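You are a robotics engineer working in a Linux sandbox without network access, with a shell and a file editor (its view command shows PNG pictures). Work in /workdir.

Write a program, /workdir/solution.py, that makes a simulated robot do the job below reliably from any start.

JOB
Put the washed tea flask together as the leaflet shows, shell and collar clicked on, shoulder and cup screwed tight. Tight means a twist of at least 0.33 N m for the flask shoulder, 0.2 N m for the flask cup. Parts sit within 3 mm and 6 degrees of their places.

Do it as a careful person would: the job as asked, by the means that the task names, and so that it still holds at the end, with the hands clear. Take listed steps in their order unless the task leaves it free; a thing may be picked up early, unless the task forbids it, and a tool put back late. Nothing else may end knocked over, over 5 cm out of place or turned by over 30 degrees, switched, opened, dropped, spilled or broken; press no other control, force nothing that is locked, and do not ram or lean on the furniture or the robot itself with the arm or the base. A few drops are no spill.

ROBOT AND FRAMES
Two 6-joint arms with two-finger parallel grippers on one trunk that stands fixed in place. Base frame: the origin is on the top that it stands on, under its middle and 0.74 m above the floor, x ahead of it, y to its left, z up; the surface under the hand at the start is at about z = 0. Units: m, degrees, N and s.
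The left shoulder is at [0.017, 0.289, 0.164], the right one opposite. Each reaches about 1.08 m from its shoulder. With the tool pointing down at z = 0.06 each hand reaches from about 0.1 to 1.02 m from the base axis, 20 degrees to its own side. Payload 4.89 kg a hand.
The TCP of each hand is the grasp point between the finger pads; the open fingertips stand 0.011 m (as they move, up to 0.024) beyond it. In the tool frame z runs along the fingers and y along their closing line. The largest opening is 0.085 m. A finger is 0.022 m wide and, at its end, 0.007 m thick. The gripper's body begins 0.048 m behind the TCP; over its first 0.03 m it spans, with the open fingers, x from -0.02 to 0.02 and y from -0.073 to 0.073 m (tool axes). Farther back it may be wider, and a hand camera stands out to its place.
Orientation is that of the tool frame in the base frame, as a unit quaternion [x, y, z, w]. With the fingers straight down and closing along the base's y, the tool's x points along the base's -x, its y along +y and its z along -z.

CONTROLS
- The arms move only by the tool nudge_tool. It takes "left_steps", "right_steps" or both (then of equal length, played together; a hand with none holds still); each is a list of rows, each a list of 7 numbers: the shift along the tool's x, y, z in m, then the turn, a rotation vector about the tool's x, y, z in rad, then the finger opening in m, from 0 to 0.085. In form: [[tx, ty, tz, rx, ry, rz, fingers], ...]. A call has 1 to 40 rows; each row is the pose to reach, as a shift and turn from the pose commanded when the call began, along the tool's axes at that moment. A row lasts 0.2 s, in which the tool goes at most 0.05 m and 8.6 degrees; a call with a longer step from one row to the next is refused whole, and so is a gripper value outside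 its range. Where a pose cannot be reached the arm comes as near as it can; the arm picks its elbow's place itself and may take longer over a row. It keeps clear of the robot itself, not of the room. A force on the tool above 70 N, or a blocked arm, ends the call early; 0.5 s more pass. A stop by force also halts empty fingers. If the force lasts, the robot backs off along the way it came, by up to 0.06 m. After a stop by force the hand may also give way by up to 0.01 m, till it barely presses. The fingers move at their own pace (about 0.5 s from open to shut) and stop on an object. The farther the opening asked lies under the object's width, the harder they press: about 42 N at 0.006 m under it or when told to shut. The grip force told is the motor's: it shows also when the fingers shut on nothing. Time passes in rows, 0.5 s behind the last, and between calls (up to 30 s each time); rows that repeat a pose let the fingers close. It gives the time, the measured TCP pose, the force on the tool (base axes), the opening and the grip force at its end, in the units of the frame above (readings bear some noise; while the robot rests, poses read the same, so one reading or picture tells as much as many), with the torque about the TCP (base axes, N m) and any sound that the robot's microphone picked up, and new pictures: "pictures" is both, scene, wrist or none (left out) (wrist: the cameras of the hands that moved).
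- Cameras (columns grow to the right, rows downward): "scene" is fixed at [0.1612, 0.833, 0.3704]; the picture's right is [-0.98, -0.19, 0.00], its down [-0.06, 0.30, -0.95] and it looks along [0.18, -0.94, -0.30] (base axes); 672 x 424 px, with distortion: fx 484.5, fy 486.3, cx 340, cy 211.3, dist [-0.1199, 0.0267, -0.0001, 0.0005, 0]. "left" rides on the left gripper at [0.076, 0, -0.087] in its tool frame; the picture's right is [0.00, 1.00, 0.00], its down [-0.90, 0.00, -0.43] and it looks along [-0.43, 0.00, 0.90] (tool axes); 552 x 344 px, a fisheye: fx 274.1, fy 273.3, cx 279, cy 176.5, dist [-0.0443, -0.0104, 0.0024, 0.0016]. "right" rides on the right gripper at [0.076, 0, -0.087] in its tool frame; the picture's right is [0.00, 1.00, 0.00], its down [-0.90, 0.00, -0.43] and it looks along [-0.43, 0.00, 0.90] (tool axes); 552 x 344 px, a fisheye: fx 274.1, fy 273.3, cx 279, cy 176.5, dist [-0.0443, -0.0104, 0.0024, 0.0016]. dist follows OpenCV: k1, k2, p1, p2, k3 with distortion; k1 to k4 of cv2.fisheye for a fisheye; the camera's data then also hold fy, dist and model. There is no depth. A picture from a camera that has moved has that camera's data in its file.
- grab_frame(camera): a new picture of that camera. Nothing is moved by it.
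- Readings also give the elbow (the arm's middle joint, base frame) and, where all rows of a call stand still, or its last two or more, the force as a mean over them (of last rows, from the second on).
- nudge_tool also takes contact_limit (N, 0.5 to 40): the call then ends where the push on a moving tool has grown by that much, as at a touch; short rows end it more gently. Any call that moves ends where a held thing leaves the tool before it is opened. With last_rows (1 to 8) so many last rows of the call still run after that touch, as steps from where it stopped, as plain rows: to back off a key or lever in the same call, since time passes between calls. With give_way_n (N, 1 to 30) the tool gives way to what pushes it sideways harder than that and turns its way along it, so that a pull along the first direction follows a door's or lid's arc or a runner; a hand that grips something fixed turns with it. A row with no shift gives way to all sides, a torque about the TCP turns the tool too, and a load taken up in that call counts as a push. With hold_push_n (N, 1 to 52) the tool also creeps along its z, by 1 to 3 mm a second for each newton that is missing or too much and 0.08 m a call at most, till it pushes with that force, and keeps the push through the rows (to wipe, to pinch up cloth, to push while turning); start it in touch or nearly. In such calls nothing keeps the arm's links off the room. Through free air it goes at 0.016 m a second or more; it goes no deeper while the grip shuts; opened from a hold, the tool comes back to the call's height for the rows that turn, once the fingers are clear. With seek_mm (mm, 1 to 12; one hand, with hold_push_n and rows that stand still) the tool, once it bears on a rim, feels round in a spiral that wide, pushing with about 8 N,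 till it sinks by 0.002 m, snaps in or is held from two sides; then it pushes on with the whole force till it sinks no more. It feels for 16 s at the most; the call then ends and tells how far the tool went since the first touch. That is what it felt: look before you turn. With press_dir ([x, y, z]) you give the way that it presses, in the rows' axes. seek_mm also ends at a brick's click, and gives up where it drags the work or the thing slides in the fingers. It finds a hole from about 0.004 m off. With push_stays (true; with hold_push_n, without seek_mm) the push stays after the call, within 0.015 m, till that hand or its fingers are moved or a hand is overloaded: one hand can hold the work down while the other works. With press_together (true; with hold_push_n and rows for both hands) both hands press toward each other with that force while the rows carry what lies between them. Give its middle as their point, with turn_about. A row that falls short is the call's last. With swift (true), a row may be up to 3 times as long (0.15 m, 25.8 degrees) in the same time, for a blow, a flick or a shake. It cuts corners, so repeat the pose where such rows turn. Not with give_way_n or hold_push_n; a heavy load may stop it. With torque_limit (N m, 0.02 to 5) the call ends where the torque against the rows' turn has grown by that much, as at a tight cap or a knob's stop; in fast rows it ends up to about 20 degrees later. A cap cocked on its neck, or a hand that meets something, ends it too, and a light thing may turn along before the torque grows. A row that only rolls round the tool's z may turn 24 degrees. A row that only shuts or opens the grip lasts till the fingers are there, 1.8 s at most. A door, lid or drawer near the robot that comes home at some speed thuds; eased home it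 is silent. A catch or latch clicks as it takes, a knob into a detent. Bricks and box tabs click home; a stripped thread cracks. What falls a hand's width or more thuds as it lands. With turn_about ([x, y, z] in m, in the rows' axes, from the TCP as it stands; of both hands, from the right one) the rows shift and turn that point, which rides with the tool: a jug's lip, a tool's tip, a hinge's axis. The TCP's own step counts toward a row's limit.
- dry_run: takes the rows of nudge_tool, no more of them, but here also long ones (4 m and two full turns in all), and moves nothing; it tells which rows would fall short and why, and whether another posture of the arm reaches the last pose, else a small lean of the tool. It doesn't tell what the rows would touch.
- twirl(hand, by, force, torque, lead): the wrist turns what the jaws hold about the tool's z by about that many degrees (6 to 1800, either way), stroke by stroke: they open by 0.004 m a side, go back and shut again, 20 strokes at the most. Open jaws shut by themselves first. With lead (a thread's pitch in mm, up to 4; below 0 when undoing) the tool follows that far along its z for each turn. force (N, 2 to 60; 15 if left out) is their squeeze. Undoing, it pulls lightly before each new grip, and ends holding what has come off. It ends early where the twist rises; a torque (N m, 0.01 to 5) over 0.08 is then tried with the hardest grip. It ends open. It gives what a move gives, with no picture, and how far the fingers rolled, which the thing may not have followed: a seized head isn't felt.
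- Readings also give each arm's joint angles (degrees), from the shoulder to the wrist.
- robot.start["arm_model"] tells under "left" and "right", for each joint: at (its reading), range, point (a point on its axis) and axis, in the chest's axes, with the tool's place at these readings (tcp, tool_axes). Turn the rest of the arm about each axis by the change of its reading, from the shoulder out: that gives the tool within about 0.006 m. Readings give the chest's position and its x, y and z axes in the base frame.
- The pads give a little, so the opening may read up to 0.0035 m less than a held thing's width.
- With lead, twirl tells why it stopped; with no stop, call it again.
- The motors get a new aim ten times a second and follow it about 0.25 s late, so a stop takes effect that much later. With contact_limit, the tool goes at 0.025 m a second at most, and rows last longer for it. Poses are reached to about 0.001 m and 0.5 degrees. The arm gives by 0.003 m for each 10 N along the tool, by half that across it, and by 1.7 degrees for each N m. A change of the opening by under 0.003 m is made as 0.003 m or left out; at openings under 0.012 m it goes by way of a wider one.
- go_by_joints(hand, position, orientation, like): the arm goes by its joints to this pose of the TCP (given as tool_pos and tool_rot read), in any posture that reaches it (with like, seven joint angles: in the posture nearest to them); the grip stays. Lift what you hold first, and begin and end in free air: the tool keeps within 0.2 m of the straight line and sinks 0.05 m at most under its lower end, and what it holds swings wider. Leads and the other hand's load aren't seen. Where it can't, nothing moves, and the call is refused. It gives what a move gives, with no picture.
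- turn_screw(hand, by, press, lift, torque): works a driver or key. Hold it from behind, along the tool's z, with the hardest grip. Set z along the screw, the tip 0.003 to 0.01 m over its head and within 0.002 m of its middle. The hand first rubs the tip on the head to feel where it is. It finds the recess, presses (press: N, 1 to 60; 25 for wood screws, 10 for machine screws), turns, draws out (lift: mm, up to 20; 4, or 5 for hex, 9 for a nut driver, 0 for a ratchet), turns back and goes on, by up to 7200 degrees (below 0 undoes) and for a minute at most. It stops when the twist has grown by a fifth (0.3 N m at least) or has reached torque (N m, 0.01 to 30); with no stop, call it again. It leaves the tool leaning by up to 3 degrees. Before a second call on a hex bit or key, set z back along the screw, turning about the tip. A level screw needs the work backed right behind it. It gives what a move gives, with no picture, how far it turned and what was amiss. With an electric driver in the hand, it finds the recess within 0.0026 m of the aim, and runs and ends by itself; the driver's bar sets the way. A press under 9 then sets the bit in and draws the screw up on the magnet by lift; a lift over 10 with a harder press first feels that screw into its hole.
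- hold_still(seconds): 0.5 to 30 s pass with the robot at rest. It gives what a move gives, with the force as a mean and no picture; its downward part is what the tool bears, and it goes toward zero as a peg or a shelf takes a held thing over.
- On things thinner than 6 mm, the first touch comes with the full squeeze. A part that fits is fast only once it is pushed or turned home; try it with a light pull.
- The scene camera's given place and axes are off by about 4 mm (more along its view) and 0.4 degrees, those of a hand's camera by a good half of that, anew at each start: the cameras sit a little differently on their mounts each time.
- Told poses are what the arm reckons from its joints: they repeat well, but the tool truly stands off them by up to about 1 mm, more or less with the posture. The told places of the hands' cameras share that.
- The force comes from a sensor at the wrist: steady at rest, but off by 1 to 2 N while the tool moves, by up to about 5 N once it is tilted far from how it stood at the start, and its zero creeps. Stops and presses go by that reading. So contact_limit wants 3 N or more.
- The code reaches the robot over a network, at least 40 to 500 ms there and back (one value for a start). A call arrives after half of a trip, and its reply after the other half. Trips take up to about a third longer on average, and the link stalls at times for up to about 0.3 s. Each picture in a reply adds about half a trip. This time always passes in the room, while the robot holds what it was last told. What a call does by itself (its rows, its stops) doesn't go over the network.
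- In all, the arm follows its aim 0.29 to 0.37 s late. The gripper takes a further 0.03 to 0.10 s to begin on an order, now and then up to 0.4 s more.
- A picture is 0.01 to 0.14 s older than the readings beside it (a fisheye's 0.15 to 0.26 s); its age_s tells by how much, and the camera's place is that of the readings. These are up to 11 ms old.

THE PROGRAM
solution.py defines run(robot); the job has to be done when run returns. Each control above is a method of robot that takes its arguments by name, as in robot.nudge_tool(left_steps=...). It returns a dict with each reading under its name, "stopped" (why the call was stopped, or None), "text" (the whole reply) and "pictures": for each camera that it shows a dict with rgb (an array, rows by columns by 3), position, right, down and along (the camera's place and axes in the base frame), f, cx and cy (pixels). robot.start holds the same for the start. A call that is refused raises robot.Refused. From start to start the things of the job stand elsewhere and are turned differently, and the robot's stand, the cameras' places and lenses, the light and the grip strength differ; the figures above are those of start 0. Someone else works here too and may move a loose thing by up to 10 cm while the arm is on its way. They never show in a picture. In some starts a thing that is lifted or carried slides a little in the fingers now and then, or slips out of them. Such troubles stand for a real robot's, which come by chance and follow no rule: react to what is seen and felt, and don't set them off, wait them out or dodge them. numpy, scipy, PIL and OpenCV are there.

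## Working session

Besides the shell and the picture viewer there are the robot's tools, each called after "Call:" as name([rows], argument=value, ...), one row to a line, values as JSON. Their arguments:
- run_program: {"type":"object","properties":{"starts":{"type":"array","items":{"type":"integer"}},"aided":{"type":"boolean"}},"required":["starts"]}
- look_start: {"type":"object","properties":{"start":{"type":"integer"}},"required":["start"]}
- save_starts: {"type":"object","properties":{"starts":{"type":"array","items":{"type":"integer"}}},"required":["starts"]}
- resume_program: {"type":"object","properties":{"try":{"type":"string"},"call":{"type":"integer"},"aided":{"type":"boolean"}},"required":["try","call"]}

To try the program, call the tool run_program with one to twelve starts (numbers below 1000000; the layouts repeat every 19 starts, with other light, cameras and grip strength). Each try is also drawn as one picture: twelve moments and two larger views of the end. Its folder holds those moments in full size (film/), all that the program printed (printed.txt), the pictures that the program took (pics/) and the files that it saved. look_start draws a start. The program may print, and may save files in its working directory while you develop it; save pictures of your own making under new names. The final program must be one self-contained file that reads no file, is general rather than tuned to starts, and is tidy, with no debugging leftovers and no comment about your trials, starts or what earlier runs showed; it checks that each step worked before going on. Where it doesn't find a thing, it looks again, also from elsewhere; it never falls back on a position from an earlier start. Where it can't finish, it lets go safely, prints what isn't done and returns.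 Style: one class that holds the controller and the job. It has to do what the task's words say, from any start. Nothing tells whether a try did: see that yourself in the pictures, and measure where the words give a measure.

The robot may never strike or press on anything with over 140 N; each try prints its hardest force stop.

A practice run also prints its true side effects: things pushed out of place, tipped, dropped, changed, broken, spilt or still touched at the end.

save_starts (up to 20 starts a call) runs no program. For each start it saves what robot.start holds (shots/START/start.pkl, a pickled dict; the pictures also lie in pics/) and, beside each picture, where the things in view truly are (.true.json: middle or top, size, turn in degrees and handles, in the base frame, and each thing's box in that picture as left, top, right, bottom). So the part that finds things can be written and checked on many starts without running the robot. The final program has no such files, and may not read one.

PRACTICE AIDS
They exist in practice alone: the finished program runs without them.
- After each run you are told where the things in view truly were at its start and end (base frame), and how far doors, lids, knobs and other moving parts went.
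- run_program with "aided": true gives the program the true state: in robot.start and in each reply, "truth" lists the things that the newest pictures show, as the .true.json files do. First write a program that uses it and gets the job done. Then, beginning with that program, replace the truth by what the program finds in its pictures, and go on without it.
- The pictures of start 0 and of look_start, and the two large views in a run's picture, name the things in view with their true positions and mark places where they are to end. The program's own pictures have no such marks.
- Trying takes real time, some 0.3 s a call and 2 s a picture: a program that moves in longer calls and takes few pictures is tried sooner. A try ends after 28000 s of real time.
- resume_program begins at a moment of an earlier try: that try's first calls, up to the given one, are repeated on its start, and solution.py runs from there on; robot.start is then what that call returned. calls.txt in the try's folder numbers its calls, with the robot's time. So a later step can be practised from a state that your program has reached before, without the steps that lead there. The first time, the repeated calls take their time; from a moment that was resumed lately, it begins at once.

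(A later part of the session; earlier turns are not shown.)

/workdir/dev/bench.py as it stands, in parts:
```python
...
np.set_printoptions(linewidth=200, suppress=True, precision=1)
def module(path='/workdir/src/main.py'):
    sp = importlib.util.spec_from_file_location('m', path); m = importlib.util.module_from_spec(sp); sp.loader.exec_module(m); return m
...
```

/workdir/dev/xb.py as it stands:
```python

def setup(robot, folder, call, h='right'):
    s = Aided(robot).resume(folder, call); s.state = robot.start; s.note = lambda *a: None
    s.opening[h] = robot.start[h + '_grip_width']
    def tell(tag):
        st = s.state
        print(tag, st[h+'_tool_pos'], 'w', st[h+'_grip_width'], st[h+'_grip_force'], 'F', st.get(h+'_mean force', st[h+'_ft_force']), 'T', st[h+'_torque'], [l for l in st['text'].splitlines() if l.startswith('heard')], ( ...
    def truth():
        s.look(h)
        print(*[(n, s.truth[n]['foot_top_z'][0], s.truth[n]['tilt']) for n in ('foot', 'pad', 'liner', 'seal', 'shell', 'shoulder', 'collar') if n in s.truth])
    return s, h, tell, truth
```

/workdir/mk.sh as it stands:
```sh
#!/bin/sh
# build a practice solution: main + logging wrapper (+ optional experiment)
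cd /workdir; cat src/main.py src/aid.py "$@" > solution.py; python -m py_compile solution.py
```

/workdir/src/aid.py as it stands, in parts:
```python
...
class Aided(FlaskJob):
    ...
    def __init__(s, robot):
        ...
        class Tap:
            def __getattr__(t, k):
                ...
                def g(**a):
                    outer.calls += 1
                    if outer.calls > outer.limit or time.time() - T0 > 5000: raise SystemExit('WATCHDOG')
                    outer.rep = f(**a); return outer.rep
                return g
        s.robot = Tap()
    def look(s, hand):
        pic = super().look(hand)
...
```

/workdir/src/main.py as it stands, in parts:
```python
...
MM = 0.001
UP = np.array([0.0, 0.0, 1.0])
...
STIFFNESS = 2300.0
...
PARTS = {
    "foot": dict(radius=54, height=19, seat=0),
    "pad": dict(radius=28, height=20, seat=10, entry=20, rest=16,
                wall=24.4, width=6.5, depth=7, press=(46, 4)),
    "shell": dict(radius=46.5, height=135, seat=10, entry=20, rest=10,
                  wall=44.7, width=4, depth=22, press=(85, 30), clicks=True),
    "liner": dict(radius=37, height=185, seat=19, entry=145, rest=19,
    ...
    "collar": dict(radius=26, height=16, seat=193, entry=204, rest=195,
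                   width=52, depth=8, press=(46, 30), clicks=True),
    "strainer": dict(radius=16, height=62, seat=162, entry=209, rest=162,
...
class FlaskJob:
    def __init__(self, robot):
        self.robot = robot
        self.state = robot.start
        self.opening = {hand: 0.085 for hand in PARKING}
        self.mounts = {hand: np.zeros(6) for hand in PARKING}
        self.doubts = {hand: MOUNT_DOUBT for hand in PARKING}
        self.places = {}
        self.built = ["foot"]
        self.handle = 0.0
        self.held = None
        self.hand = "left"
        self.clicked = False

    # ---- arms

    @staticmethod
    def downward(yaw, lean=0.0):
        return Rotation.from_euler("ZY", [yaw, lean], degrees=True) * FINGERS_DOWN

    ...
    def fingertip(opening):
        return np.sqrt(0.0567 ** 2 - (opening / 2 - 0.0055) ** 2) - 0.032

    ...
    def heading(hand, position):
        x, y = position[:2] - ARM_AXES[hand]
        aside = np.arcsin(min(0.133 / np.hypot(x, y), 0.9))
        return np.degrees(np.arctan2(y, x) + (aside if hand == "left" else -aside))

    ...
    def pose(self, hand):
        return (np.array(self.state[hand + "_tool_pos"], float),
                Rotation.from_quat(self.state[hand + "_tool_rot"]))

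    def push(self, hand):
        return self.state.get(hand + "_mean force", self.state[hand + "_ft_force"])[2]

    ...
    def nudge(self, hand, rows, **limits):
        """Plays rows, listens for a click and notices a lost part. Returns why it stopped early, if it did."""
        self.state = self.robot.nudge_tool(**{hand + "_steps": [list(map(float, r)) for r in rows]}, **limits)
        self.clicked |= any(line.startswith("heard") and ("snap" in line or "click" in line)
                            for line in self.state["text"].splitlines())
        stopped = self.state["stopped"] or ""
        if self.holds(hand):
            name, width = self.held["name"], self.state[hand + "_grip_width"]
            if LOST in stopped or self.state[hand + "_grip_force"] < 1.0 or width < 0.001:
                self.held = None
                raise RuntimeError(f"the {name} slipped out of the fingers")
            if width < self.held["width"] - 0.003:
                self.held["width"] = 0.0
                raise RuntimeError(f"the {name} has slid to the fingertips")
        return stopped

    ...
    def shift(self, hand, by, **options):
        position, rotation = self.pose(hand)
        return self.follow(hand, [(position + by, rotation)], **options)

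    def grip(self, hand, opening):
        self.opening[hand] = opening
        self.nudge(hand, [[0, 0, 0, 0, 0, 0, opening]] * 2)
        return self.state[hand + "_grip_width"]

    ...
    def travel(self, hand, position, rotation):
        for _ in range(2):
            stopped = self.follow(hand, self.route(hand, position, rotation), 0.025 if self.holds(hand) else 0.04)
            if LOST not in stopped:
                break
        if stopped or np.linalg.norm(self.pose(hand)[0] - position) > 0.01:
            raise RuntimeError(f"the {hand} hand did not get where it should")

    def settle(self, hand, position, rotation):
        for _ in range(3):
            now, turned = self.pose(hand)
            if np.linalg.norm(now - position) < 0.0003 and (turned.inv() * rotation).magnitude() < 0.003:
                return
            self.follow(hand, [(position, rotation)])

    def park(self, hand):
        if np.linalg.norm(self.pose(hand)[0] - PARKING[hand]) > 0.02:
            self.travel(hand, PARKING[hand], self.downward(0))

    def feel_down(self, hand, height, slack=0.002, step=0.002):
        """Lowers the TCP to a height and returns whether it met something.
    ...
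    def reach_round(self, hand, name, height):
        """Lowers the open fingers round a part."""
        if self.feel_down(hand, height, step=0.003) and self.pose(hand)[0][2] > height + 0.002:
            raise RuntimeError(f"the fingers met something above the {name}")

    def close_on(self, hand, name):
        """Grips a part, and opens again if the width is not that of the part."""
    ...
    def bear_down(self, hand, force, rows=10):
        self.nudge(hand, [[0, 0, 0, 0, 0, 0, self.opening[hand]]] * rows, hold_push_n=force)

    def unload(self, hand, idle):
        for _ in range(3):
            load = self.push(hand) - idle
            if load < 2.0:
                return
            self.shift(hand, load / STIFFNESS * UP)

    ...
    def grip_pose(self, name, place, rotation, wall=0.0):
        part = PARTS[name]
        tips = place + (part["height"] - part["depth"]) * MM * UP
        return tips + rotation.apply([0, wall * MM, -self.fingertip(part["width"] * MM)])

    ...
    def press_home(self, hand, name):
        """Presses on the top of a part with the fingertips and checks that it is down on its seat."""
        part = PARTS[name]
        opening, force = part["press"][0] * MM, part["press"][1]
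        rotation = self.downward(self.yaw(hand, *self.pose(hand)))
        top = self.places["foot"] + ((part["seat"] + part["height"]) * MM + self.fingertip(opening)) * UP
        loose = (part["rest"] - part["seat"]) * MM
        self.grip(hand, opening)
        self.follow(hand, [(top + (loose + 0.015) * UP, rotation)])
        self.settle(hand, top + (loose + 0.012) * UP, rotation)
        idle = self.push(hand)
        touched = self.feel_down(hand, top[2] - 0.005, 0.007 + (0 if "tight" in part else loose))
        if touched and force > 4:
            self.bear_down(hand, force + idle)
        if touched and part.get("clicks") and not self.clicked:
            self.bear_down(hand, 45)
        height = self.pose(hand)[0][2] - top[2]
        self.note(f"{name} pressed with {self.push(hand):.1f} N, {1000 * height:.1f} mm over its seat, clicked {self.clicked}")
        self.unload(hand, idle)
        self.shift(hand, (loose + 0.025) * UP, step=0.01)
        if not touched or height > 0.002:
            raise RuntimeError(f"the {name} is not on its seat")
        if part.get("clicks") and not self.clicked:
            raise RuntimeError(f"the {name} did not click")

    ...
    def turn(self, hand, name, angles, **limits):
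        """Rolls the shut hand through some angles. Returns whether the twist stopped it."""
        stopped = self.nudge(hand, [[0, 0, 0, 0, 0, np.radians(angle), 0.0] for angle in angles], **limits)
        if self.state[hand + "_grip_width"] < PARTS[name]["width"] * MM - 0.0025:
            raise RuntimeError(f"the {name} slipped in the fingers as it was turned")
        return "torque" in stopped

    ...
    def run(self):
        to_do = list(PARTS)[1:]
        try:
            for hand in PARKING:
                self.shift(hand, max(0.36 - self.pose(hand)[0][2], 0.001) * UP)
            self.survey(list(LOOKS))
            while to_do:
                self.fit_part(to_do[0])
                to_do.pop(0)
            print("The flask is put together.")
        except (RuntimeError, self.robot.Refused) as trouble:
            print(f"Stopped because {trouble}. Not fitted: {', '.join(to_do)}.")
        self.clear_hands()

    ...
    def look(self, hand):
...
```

Call:
resume_program(try="046_start134", call=417, aided=true)

```text
start 134: the program ran to its end; ended at 749 s after 25 calls; force stops 0; side effects: teaflask shoulder is still touched; picture: runs/066_start134/film.png
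truly, at the start (base frame, m): flask foot middle [0.288, -0.08, 0.01], turned 175.0 degrees; liner pad middle [0.25, 0.067, 0.014], turned -88.0 degrees; flask liner middle [0.365, 0.051, 0.097], turned 125.0 degrees; neck seal middle [0.418, 0.287, 0.01], turned 88.0 degrees; tea strainer middle [0.311, 0.169, 0.035], turned 60.0 degrees; flask cork middle [0.311, 0.23, 0.02], turned 79.0 degrees; flask shell middle [0.398, -0.286, 0.072], turned -33.0 degrees; flask shoulder middle [0.236, -0.264, 0.039], turned -87.0 degrees; pouring collar middle [0.227, -0.38, 0.012], turned -87.0 degrees; flask cup middle [0.334, -0.434, 0.039], turned -67.0 degrees; tea flask leaflet middle [0.63, -0.151, 0.133], turned -90.0 degrees; grey draining tray middle [0.337, 0.17, 0.007], turned -88.0 degrees; grey draining tray middle [0.325, -0.345, 0.006], turned -87.0 degrees
truly, at the end (base frame, m): flask foot middle [0.29, -0.08, 0.01], turned 169.0 degrees; flask liner middle [0.29, -0.08, 0.112], turned 126.0 degrees; tea strainer middle [0.311, 0.169, 0.035], turned 60.0 degrees; flask cork middle [0.311, 0.23, 0.02], turned 79.0 degrees; flask shell middle [0.269, -0.078, 0.083], turned 173.0 degrees; flask shoulder middle [0.289, -0.081, 0.175], turned -79.0 degrees; pouring collar middle [0.289, -0.081, 0.207], turned -102.0 degrees; flask cup middle [0.334, -0.434, 0.039], turned -67.0 degrees; grey draining tray middle [0.337, 0.17, 0.007], turned -88.0 degrees; grey draining tray middle [0.325, -0.345, 0.006], turned -87.0 degrees; tea flask leaflet middle [0.63, -0.151, 0.133], turned -90.0 degrees; purple towel middle [0.295, 0.588, 0.015], its own corners [[0.346, 0.549, 0.001], [0.318, 0.641, 0.001], [0.214, 0.679, 0.002], [0.256, 0.432, 0.012]], 44% lying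 open
up [0.2891, -0.0815, 0.2326] w 0.054 39.5 F [0.5, -0.9, -2.4] T [0.12, 0.05, -0.01] [] 
('foot', 0.0, 0) ('pad', 0.01, 0) ('liner', 0.019, 0) ('seal', 0.177, 0) ('shell', 0.039, 0) ('shoulder', 0.164, 0) ('collar', 0.223, 0)
touch [0.2891, -0.0813, 0.2047] w 0.054 39.4 F [0.3, -0.6, -1.7] T [0.1, 0.01, 0.01] [] stopped in row 17 (right hand)
('foot', 0.0, 0) ('pad', 0.01, 0) ('liner', 0.019, 0) ('seal', 0.177, 0) ('shell', 0.011, 0) ('shoulder', 0.137, 0) ('collar', 0.195, 0)
0 [0.2893, -0.0813, 0.2046] w 0.054 39.5 F [0.14, -0.87, 2.51] T [0.09, 0.04, 0.01] [] 
1 [0.2895, -0.0811, 0.2045] w 0.054 39.6 F [-0.38, -1.21, 7.71] T [0.04, 0.1, 0.01] [] 
2 [0.2898, -0.0808, 0.2043] w 0.054 39.3 F [-1.0, -1.73, 12.8] T [0.03, 0.12, 0.01] [] 
3 [0.2902, -0.081, 0.2042] w 0.054 39.1 F [-1.15, -0.73, 17.55] T [0.04, 0.16, 0.0] [] 
4 [0.2906, -0.0803, 0.2037] w 0.054 39.7 F [-0.12, -0.71, 21.32] T [0.01, 0.1, 0.02] [] 
5 [0.2901, -0.0811, 0.2025] w 0.054 39.4 F [-3.26, -2.79, 24.68] T [0.05, 0.16, 0.01] [] 
6 [0.2905, -0.0808, 0.2015] w 0.054 40.0 F [-2.49, -1.77, 25.92] T [0.11, 0.16, 0.07] [] 
7 [0.2904, -0.0808, 0.1993] w 0.054 39.8 F [-0.99, -2.14, 26.17] T [0.09, 0.06, 0.1] [] 
8 [0.2906, -0.0804, 0.1975] w 0.054 39.1 F [-0.98, -2.25, 26.14] T [0.11, 0.09, 0.11] [] 
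('foot', 0.0, 0) ('pad', 0.01, 0) ('liner', 0.019, 0) ('seal', 0.177, 0) ('shell', 0.01, 0) ('shoulder', 0.135, 0) ('collar', 0.193, 0)
up [0.2897, -0.0809, 0.2031] w 0.054 38.9 F [0.7, -0.5, -2.3] T [0.11, 0.01, 0.01] [] 
('foot', 0.0, 0) ('pad', 0.01, 0) ('liner', 0.019, 0) ('seal', 0.177, 0) ('shell', 0.016, 0) ('shoulder', 0.141, 0) ('collar', 0.199, 0)
```

```bash
cd /workdir; cat > dev/x8.py <<'EOF'

def run(robot):
    s, h, tell, truth = setup(robot, '046_start134', 417)
    s.opening[h] = 0.046
    s.nudge(h, [[0, 0, z, 0, 0, 0, 0.046] for z in (*np.arange(0.002, 0.0121, 0.002), 0.012, 0.012)]); tell('2mm rows')
    truth()
EOF
./mk.sh dev/xb.py dev/x8.py; grep -n "collar stops\|collar pressed" runs/049_start153/log.txt; awk '$2>690 && $2<760' runs/049_start153/calls.txt | head -0; grep "===== strainer" runs/049_start15[1-9]/log.txt
```

```text
201:[682.4] collar stops -0.8 mm over its rest, off [0.2 0.2]
203:[697.1] collar pressed with 25.2 N, -1.1 mm over its seat, clicked True
runs/049_start151/log.txt:[726.4] ===== strainer call 396
runs/049_start152/log.txt:[647.0] ===== strainer call 390
runs/049_start153/log.txt:[700.8] ===== strainer call 401
runs/049_start154/log.txt:[640.8] ===== strainer call 384
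runs/049_start155/log.txt:[721.2] ===== strainer call 425
runs/049_start156/log.txt:[831.0] ===== strainer call 471
runs/049_start157/log.txt:[773.7] ===== strainer call 398
runs/049_start158/log.txt:[650.0] ===== strainer call 384
runs/049_start159/log.txt:[784.6] ===== strainer call 397
```

Call:
resume_program(try="046_start134", call=414, aided=true)

```text
start 134: the program ran to its end; ended at 707 s after 3 calls; force stops 0; side effects: teaflask collar is still touched; picture: runs/067_start134/film.png
truly, at the start (base frame, m): flask foot middle [0.288, -0.08, 0.01], turned 175.0 degrees; liner pad middle [0.25, 0.067, 0.014], turned -88.0 degrees; flask liner middle [0.365, 0.051, 0.097], turned 125.0 degrees; neck seal middle [0.418, 0.287, 0.01], turned 88.0 degrees; tea strainer middle [0.311, 0.169, 0.035], turned 60.0 degrees; flask cork middle [0.311, 0.23, 0.02], turned 79.0 degrees; flask shell middle [0.398, -0.286, 0.072], turned -33.0 degrees; flask shoulder middle [0.236, -0.264, 0.039], turned -87.0 degrees; pouring collar middle [0.227, -0.38, 0.012], turned -87.0 degrees; flask cup middle [0.334, -0.434, 0.039], turned -67.0 degrees; tea flask leaflet middle [0.63, -0.151, 0.133], turned -90.0 degrees; grey draining tray middle [0.337, 0.17, 0.007], turned -88.0 degrees; grey draining tray middle [0.325, -0.345, 0.006], turned -87.0 degrees
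truly, at the end (base frame, m): flask foot middle [0.29, -0.081, 0.009], turned 170.0 degrees; flask liner middle [0.29, -0.08, 0.111], turned 127.0 degrees; tea strainer middle [0.311, 0.169, 0.035], turned 60.0 degrees; flask cork middle [0.311, 0.23, 0.02], turned 79.0 degrees; flask shell middle [0.269, -0.079, 0.078], turned 174.0 degrees; flask shoulder middle [0.29, -0.081, 0.17], turned -79.0 degrees; pouring collar middle [0.29, -0.081, 0.201], turned -102.0 degrees; flask cup middle [0.334, -0.434, 0.039], turned -67.0 degrees; grey draining tray middle [0.337, 0.17, 0.007], turned -88.0 degrees; grey draining tray middle [0.325, -0.345, 0.006], turned -87.0 degrees; tea flask leaflet middle [0.63, -0.151, 0.133], turned -90.0 degrees; purple towel middle [0.295, 0.588, 0.015], its own corners [[0.346, 0.549, 0.001], [0.318, 0.641, 0.001], [0.214, 0.679, 0.002], [0.256, 0.432, 0.012]], 44% lying open
2mm rows [0.29, -0.0816, 0.2298] w 0.046 7.2 F [-2.97, -3.26, 26.55] T [-0.12, 0.12, 0.01] ['heard: snap'] 
('foot', 0.0, 0) ('pad', 0.01, 0) ('liner', 0.019, 0) ('seal', 0.177, 0) ('shell', 0.01, 0) ('shoulder', 0.135, 0) ('collar', 0.193, 0)
```

```bash
cd /workdir; cat > dev/x8.py <<'EOF'

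def run(robot):
    s, h, tell, truth = setup(robot, '046_start134', 417)
    s.opening[h] = 0.046
    p0, r0 = s.pose(h); c = s.places['foot']
    for w in (0.047, 0.044, 0.041, 0.038):
        out = []
        for dy, yaw in ((0, 0), (0.001, 0), (-0.001, 0), (0, 7), (0, 15)):
            r = Rotation.from_euler('z', yaw, degrees=True) * r0
            p = np.array([*c[:2], 0.21 + s.fingertip(w)]) + r.apply([0, dy, 0])
            s.shift(h, 0.012 * UP); s.grip(h, 0.06); s.grip(h, w); s.settle(h, p + 0.006 * UP, r)
            s.feel_down(h, p[2] - 0.005, 0.009); z0 = s.pose(h)[0][2]; zs = []
            for f in range(8):
                if s.push(h) > 15.5: break
                s.nudge(h, [[0, 0, z, 0, 0, 0, w] for z in (0.0005, 0.001, 0.0015, 0.0015, 0.0015, 0.0015)])
            f = s.push(h)
            s.nudge(h, [[0, 0, 0, 0, 0, 0, w]] * 20)
            out.append(f"{1000*(s.pose(h)[0][2]-z0):.1f}/{f:.0f}/{s.push(h):.0f}/w{1000*s.state[h+'_grip_width']:.1f}" + ('*' if 'snap' in s.state['text'] else ''))
            s.unload(h, 0)
        print(w, *out); truth()
EOF
./mk.sh dev/xb.py dev/x8.py
```

```text
(no output)
```

Call:
resume_program(try="046_start134", call=414, aided=true)

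```text
start 134: the program ran to its end; ended at 1222 s after 292 calls; force stops 0; side effects: teaflask collar is still touched; picture: runs/068_start134/film.png
truly, at the start (base frame, m): flask foot middle [0.288, -0.08, 0.01], turned 175.0 degrees; liner pad middle [0.25, 0.067, 0.014], turned -88.0 degrees; flask liner middle [0.365, 0.051, 0.097], turned 125.0 degrees; neck seal middle [0.418, 0.287, 0.01], turned 88.0 degrees; tea strainer middle [0.311, 0.169, 0.035], turned 60.0 degrees; flask cork middle [0.311, 0.23, 0.02], turned 79.0 degrees; flask shell middle [0.398, -0.286, 0.072], turned -33.0 degrees; flask shoulder middle [0.236, -0.264, 0.039], turned -87.0 degrees; pouring collar middle [0.227, -0.38, 0.012], turned -87.0 degrees; flask cup middle [0.334, -0.434, 0.039], turned -67.0 degrees; tea flask leaflet middle [0.63, -0.151, 0.133], turned -90.0 degrees; grey draining tray middle [0.337, 0.17, 0.007], turned -88.0 degrees; grey draining tray middle [0.325, -0.345, 0.006], turned -87.0 degrees
truly, at the end (base frame, m): flask foot middle [0.297, -0.075, 0.01], turned 169.0 degrees; flask liner middle [0.297, -0.074, 0.112], turned 126.0 degrees; tea strainer middle [0.311, 0.169, 0.035], turned 60.0 degrees; flask cork middle [0.311, 0.23, 0.02], turned 79.0 degrees; flask shell middle [0.276, -0.073, 0.078], turned 173.0 degrees; flask shoulder middle [0.297, -0.075, 0.17], turned -79.0 degrees; pouring collar middle [0.297, -0.075, 0.202], turned -105.0 degrees; flask cup middle [0.334, -0.434, 0.039], turned -67.0 degrees; grey draining tray middle [0.337, 0.17, 0.007], turned -88.0 degrees; grey draining tray middle [0.325, -0.345, 0.006], turned -87.0 degrees; tea flask leaflet middle [0.63, -0.151, 0.133],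 turned -90.0 degrees; purple towel middle [0.295, 0.588, 0.015], its own corners [[0.346, 0.549, 0.001], [0.318, 0.641, 0.001], [0.214, 0.679, 0.002], [0.256, 0.432, 0.012]], 44% lying open
0.047 -7.8/11/10/w51.1 -2.6/17/17/w48.8 -1.6/17/17/w48.5 -0.6/17/17/w48.1 -1.0/17/18/w48.1
('foot', 0.0, 0) ('pad', 0.01, 0) ('liner', 0.019, 0) ('seal', 0.177, 0) ('shell', 0.01, 0) ('shoulder', 0.135, 0) ('collar', 0.195, 0)
0.044 -0.8/17/17/w45.2 -0.8/17/17/w45.2 -0.8/17/17/w45.2 -1.0/18/18/w45.2 -0.8/18/18/w45.2
('foot', 0.0, 0) ('pad', 0.01, 0) ('liner', 0.019, 0) ('seal', 0.177, 0) ('shell', 0.01, 0) ('shoulder', 0.135, 0) ('collar', 0.195, 0)
0.041 -0.5/18/18/w42.0 -1.0/17/17/w42.0 -1.0/17/17/w39.5 -0.8/16/17/w42.0 -0.9/18/18/w42.0
('foot', 0.0, 0) ('pad', 0.01, 0) ('liner', 0.019, 0) ('seal', 0.177, 0) ('shell', 0.01, 0) ('shoulder', 0.135, 0) ('collar', 0.194, 0)
0.038 -0.8/18/18/w38.8 -0.7/18/18/w38.8 -0.7/18/18/w38.8 -0.2/18/18/w38.8 -0.5/18/18/w38.8
('foot', 0.0, 0) ('pad', 0.01, 0) ('liner', 0.019, 0) ('seal', 0.177, 0) ('shell', 0.01, 0) ('shoulder', 0.135, 0) ('collar', 0.193, 0)
```

```bash
cd /workdir; cat > dev/x8.py <<'EOF'

def run(robot):
    s, h, tell, truth = setup(robot, '046_start134', 417)
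    name = 'shoulder'; part = PARTS[name]
    start = s.downward(s.heading(h, s.places['foot']) - 90)
    position = s.grip_pose(name, s.places['foot'] + part['seat'] * MM * UP, start)
    s.grip(h, 0.068); s.travel(h, position + 0.04 * UP, start); s.reach_round(h, name, position[2])
    s.close_on(h, name); s.bear_down(h, 20, 8)
    s.turn(h, name, np.linspace(0, -20, 8)[1:], hold_push_n=20)
    s.turn(h, name, np.linspace(0, -160, 30)[1:], hold_push_n=8); tell('loosen'); truth()
    s.unload(h, 0); z = s.pose(h)[0][2]
    s.shift(h, 0.015 * UP, step=0.003); tell('up'); truth()
    s.feel_down(h, z - 0.003, 0.006); tell('touch'); truth()
    s.grip(h, 0.06); s.feel_down(h, 0.19, 0.05); tell('touch'); truth()
    for f in (12, 12, 12, 12):
        s.shift(h, -f / STIFFNESS * UP, step=0.001); tell(f)
    truth()
    s.unload(h, 0); s.shift(h, 0.003 * UP); s.close_on(h, name); s.shift(h, 0.005 * UP); tell('up'); truth()
EOF
./mk.sh dev/xb.py dev/x8.py
```

```text
(no output)
```

Call:
resume_program(try="046_start134", call=417, aided=true)

```text
start 134: the program crashed; ended at 761 s after 30 calls; force stops 0; side effects: teaflask shoulder is still touched; picture: runs/069_start134/film.png
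truly, at the start (base frame, m): flask foot middle [0.288, -0.08, 0.01], turned 175.0 degrees; liner pad middle [0.25, 0.067, 0.014], turned -88.0 degrees; flask liner middle [0.365, 0.051, 0.097], turned 125.0 degrees; neck seal middle [0.418, 0.287, 0.01], turned 88.0 degrees; tea strainer middle [0.311, 0.169, 0.035], turned 60.0 degrees; flask cork middle [0.311, 0.23, 0.02], turned 79.0 degrees; flask shell middle [0.398, -0.286, 0.072], turned -33.0 degrees; flask shoulder middle [0.236, -0.264, 0.039], turned -87.0 degrees; pouring collar middle [0.227, -0.38, 0.012], turned -87.0 degrees; flask cup middle [0.334, -0.434, 0.039], turned -67.0 degrees; tea flask leaflet middle [0.63, -0.151, 0.133], turned -90.0 degrees; grey draining tray middle [0.337, 0.17, 0.007], turned -88.0 degrees; grey draining tray middle [0.325, -0.345, 0.006], turned -87.0 degrees
truly, at the end (base frame, m): flask foot middle [0.29, -0.08, 0.01], turned 171.0 degrees; flask liner middle [0.29, -0.08, 0.112], turned 128.0 degrees; tea strainer middle [0.311, 0.169, 0.035], turned 60.0 degrees; flask cork middle [0.311, 0.23, 0.02], turned 79.0 degrees; flask shell middle [0.268, -0.08, 0.081], turned 178.0 degrees; flask shoulder middle [0.289, -0.08, 0.175], turned 93.0 degrees; pouring collar middle [0.289, -0.08, 0.207], turned 70.0 degrees; flask cup middle [0.334, -0.434, 0.039], turned -67.0 degrees; grey draining tray middle [0.337, 0.17, 0.007], turned -88.0 degrees; grey draining tray middle [0.325, -0.345, 0.006], turned -87.0 degrees; tea flask leaflet middle [0.63, -0.151, 0.133], turned -90.0 degrees; purple towel middle [0.295, 0.588, 0.015], its own corners [[0.346, 0.549, 0.001], [0.318, 0.641, 0.001], [0.214, 0.679, 0.002], [0.256, 0.432, 0.012]], 44% lying open
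loosen [0.29, -0.0808, 0.2026] w 0.0528 37.7 F [1.4, 0.0, 10.0] T [0.09, 0.41, -0.1] [] 
('foot', 0.0, 0) ('pad', 0.01, 0) ('liner', 0.019, 0) ('seal', 0.177, 0) ('shell', 0.01, 0) ('shoulder', 0.137, 0) ('collar', 0.195, 0)
up [0.2891, -0.0814, 0.2185] w 0.0528 37.2 F [0.6, -1.0, -2.2] T [0.15, 0.06, -0.02] [] 
('foot', 0.0, 0) ('pad', 0.01, 0) ('liner', 0.019, 0) ('seal', 0.177, 0) ('shell', 0.025, 1) ('shoulder', 0.152, 1) ('collar', 0.211, 1)
touch [0.289, -0.0811, 0.2046] w 0.0528 37.3 F [0.2, -0.6, -1.6] T [0.13, 0.16, 0.0] [] stopped in row 11 (right hand)
('foot', 0.0, 0) ('pad', 0.01, 0) ('liner', 0.019, 0) ('seal', 0.177, 0) ('shell', 0.011, 0) ('shoulder', 0.138, 1) ('collar', 0.197, 1)
touch [0.2893, -0.081, 0.199] w 0.0604 0.4 F [0.6, -0.8, 0.9] T [0.09, 0.09, 0.0] [] stopped in row 5 (right hand):
('foot', 0.0, 0) ('pad', 0.01, 0) ('liner', 0.019, 0) ('seal', 0.177, 0) ('shell', 0.011, 0) ('shoulder', 0.138, 0) ('collar', 0.197, 0)
12 [0.2896, -0.0813, 0.1939] w 0.0655 31.3 F [0.6, -0.9, -0.1] T [0.15, -0.02, 0.01] [] 
12 [0.2899, -0.0809, 0.1936] w 0.0655 31.0 F [-0.5, -2.5, 13.0] T [0.06, 0.18, 0.01] [] 
12 [0.2898, -0.0807, 0.192] w 0.0655 31.3 F [-1.0, -3.4, 21.8] T [0.0, 0.21, 0.01] [] 
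12 [0.2902, -0.0806, 0.1917] w 0.0659 31.8 F [-4.3, -3.9, 34.3] T [0.01, 0.35, 0.0] [] 
('foot', 0.0, 0) ('pad', 0.01, 0) ('liner', 0.019, 0) ('seal', 0.177, 0) ('shell', 0.01, 0) ('shoulder', 0.137, 0) ('collar', 0.195, 0)
Traceback (most recent call last):
  File "solution.py", line 1131, in run
    s.unload(h, 0); s.shift(h, 0.003 * UP); s.close_on(h, name); s.shift(h, 0.005 * UP); tell('up'); truth()
                                            ~~~~~~~~~~^^^^^^^^^
  File "solution.py", line 289, in close_on
    raise RuntimeError(f"the fingers closed to {width:.3f} m, which is not the {name}")
RuntimeError: the fingers closed to 0.066 m, which is not the shoulder
```

```bash
cd /workdir; cp src/main.py src/main_v5.py; python - <<'EOF'
p='/workdir/src/main.py'
s=open(p).read()
def rep(a,b):
    global s
    assert s.count(a)==1,(s.count(a),a)
    s=s.replace(a,b)
rep('width=52, depth=8, press=(46, 30), clicks=True)','width=52, depth=8, press=(42, 28), clicks=True)')
rep('press=(85, 30), clicks=True)','press=(85, 28), clicks=True)')
rep('''        self.clicked = False

    # ---- arms''','''        self.clicked = False
        self.sprung = False

    # ---- arms''')
rep('''"""Plays rows, listens for a click and notices a lost part. Returns why it stopped early, if it did."""''',
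    '''"""Plays rows, listens to the catches and notices a lost part. Returns why it stopped early, if it did."""''')
rep('''        self.clicked |= any(line.startswith("heard") and ("snap" in line or "click" in line)
                            for line in self.state["text"].splitlines())
''','''        heard = " ".join(line for line in self.state["text"].splitlines() if line.startswith("heard"))
        self.clicked |= "snap" in heard or "click" in heard
        self.sprung |= "pop" in heard
''')
rep('''    def unload(self, hand, idle):
''','''    def click_in(self, hand, force):
        """Pushes at an even pace, since a jolt can spring an earlier catch, and harder if nothing clicks."""
        for more in (force, force / 2):
            if not self.clicked:
                self.shift(hand, -more / STIFFNESS * UP, step=0.001)

    def unload(self, hand, idle):
''')
rep('''        if touched and force > 4:
            self.bear_down(hand, force + idle)
        if touched and part.get("clicks") and not self.clicked:
            self.bear_down(hand, 45)
''','''        if touched and part.get("clicks"):
            self.click_in(hand, force)
        elif touched and force > 4:
            self.bear_down(hand, force + idle)
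''')
rep('''            print("The flask is put together.")
''','''            print("All parts are on, but a catch sprang open again." if self.sprung else "The flask is put together.")
''')
open(p,'w').write(s)

p='/workdir/src/aid.py'
s=open(p).read()
rep('''                    outer.rep = f(**a); return outer.rep
''','''                    outer.rep = f(**a)
                    if 'pop' in ' '.join(l for l in outer.rep['text'].splitlines() if l.startswith('heard')): print('POP in', k, outer.built[-1])
                    return outer.rep
''')
open(p,'w').write(s)
EOF
cat > dev/x9.py <<'EOF'

# the whole job, then a pull on the cup
def run(robot):
    s = Aided(robot); s.run()
    if 'cup' not in s.built: return
    h = s.hand; rot = s.downward(s.heading(h, s.places['foot']))
    pos = s.grip_pose('cup', s.places['foot'] + 0.178 * UP, rot)
    s.grip(h, 0.08); s.travel(h, pos + 0.06 * UP, rot); s.reach_round(h, 'cup', pos[2]); idle = s.push(h)
    s.grip(h, 0.0); s.shift(h, 0.008 * UP, step=0.002); s.look(h)
    print('pull', round(s.push(h) - idle, 1), *[(n, s.truth[n]['foot_top_z'][0]) for n in ('foot', 'shell', 'shoulder', 'cup') if n in s.truth])
    s.shift(h, -0.008 * UP, step=0.002); s.grip(h, 0.08); s.shift(h, 0.08 * UP); s.park(h)
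EOF
./mk.sh dev/x9.py
```

```text
(no output)
```

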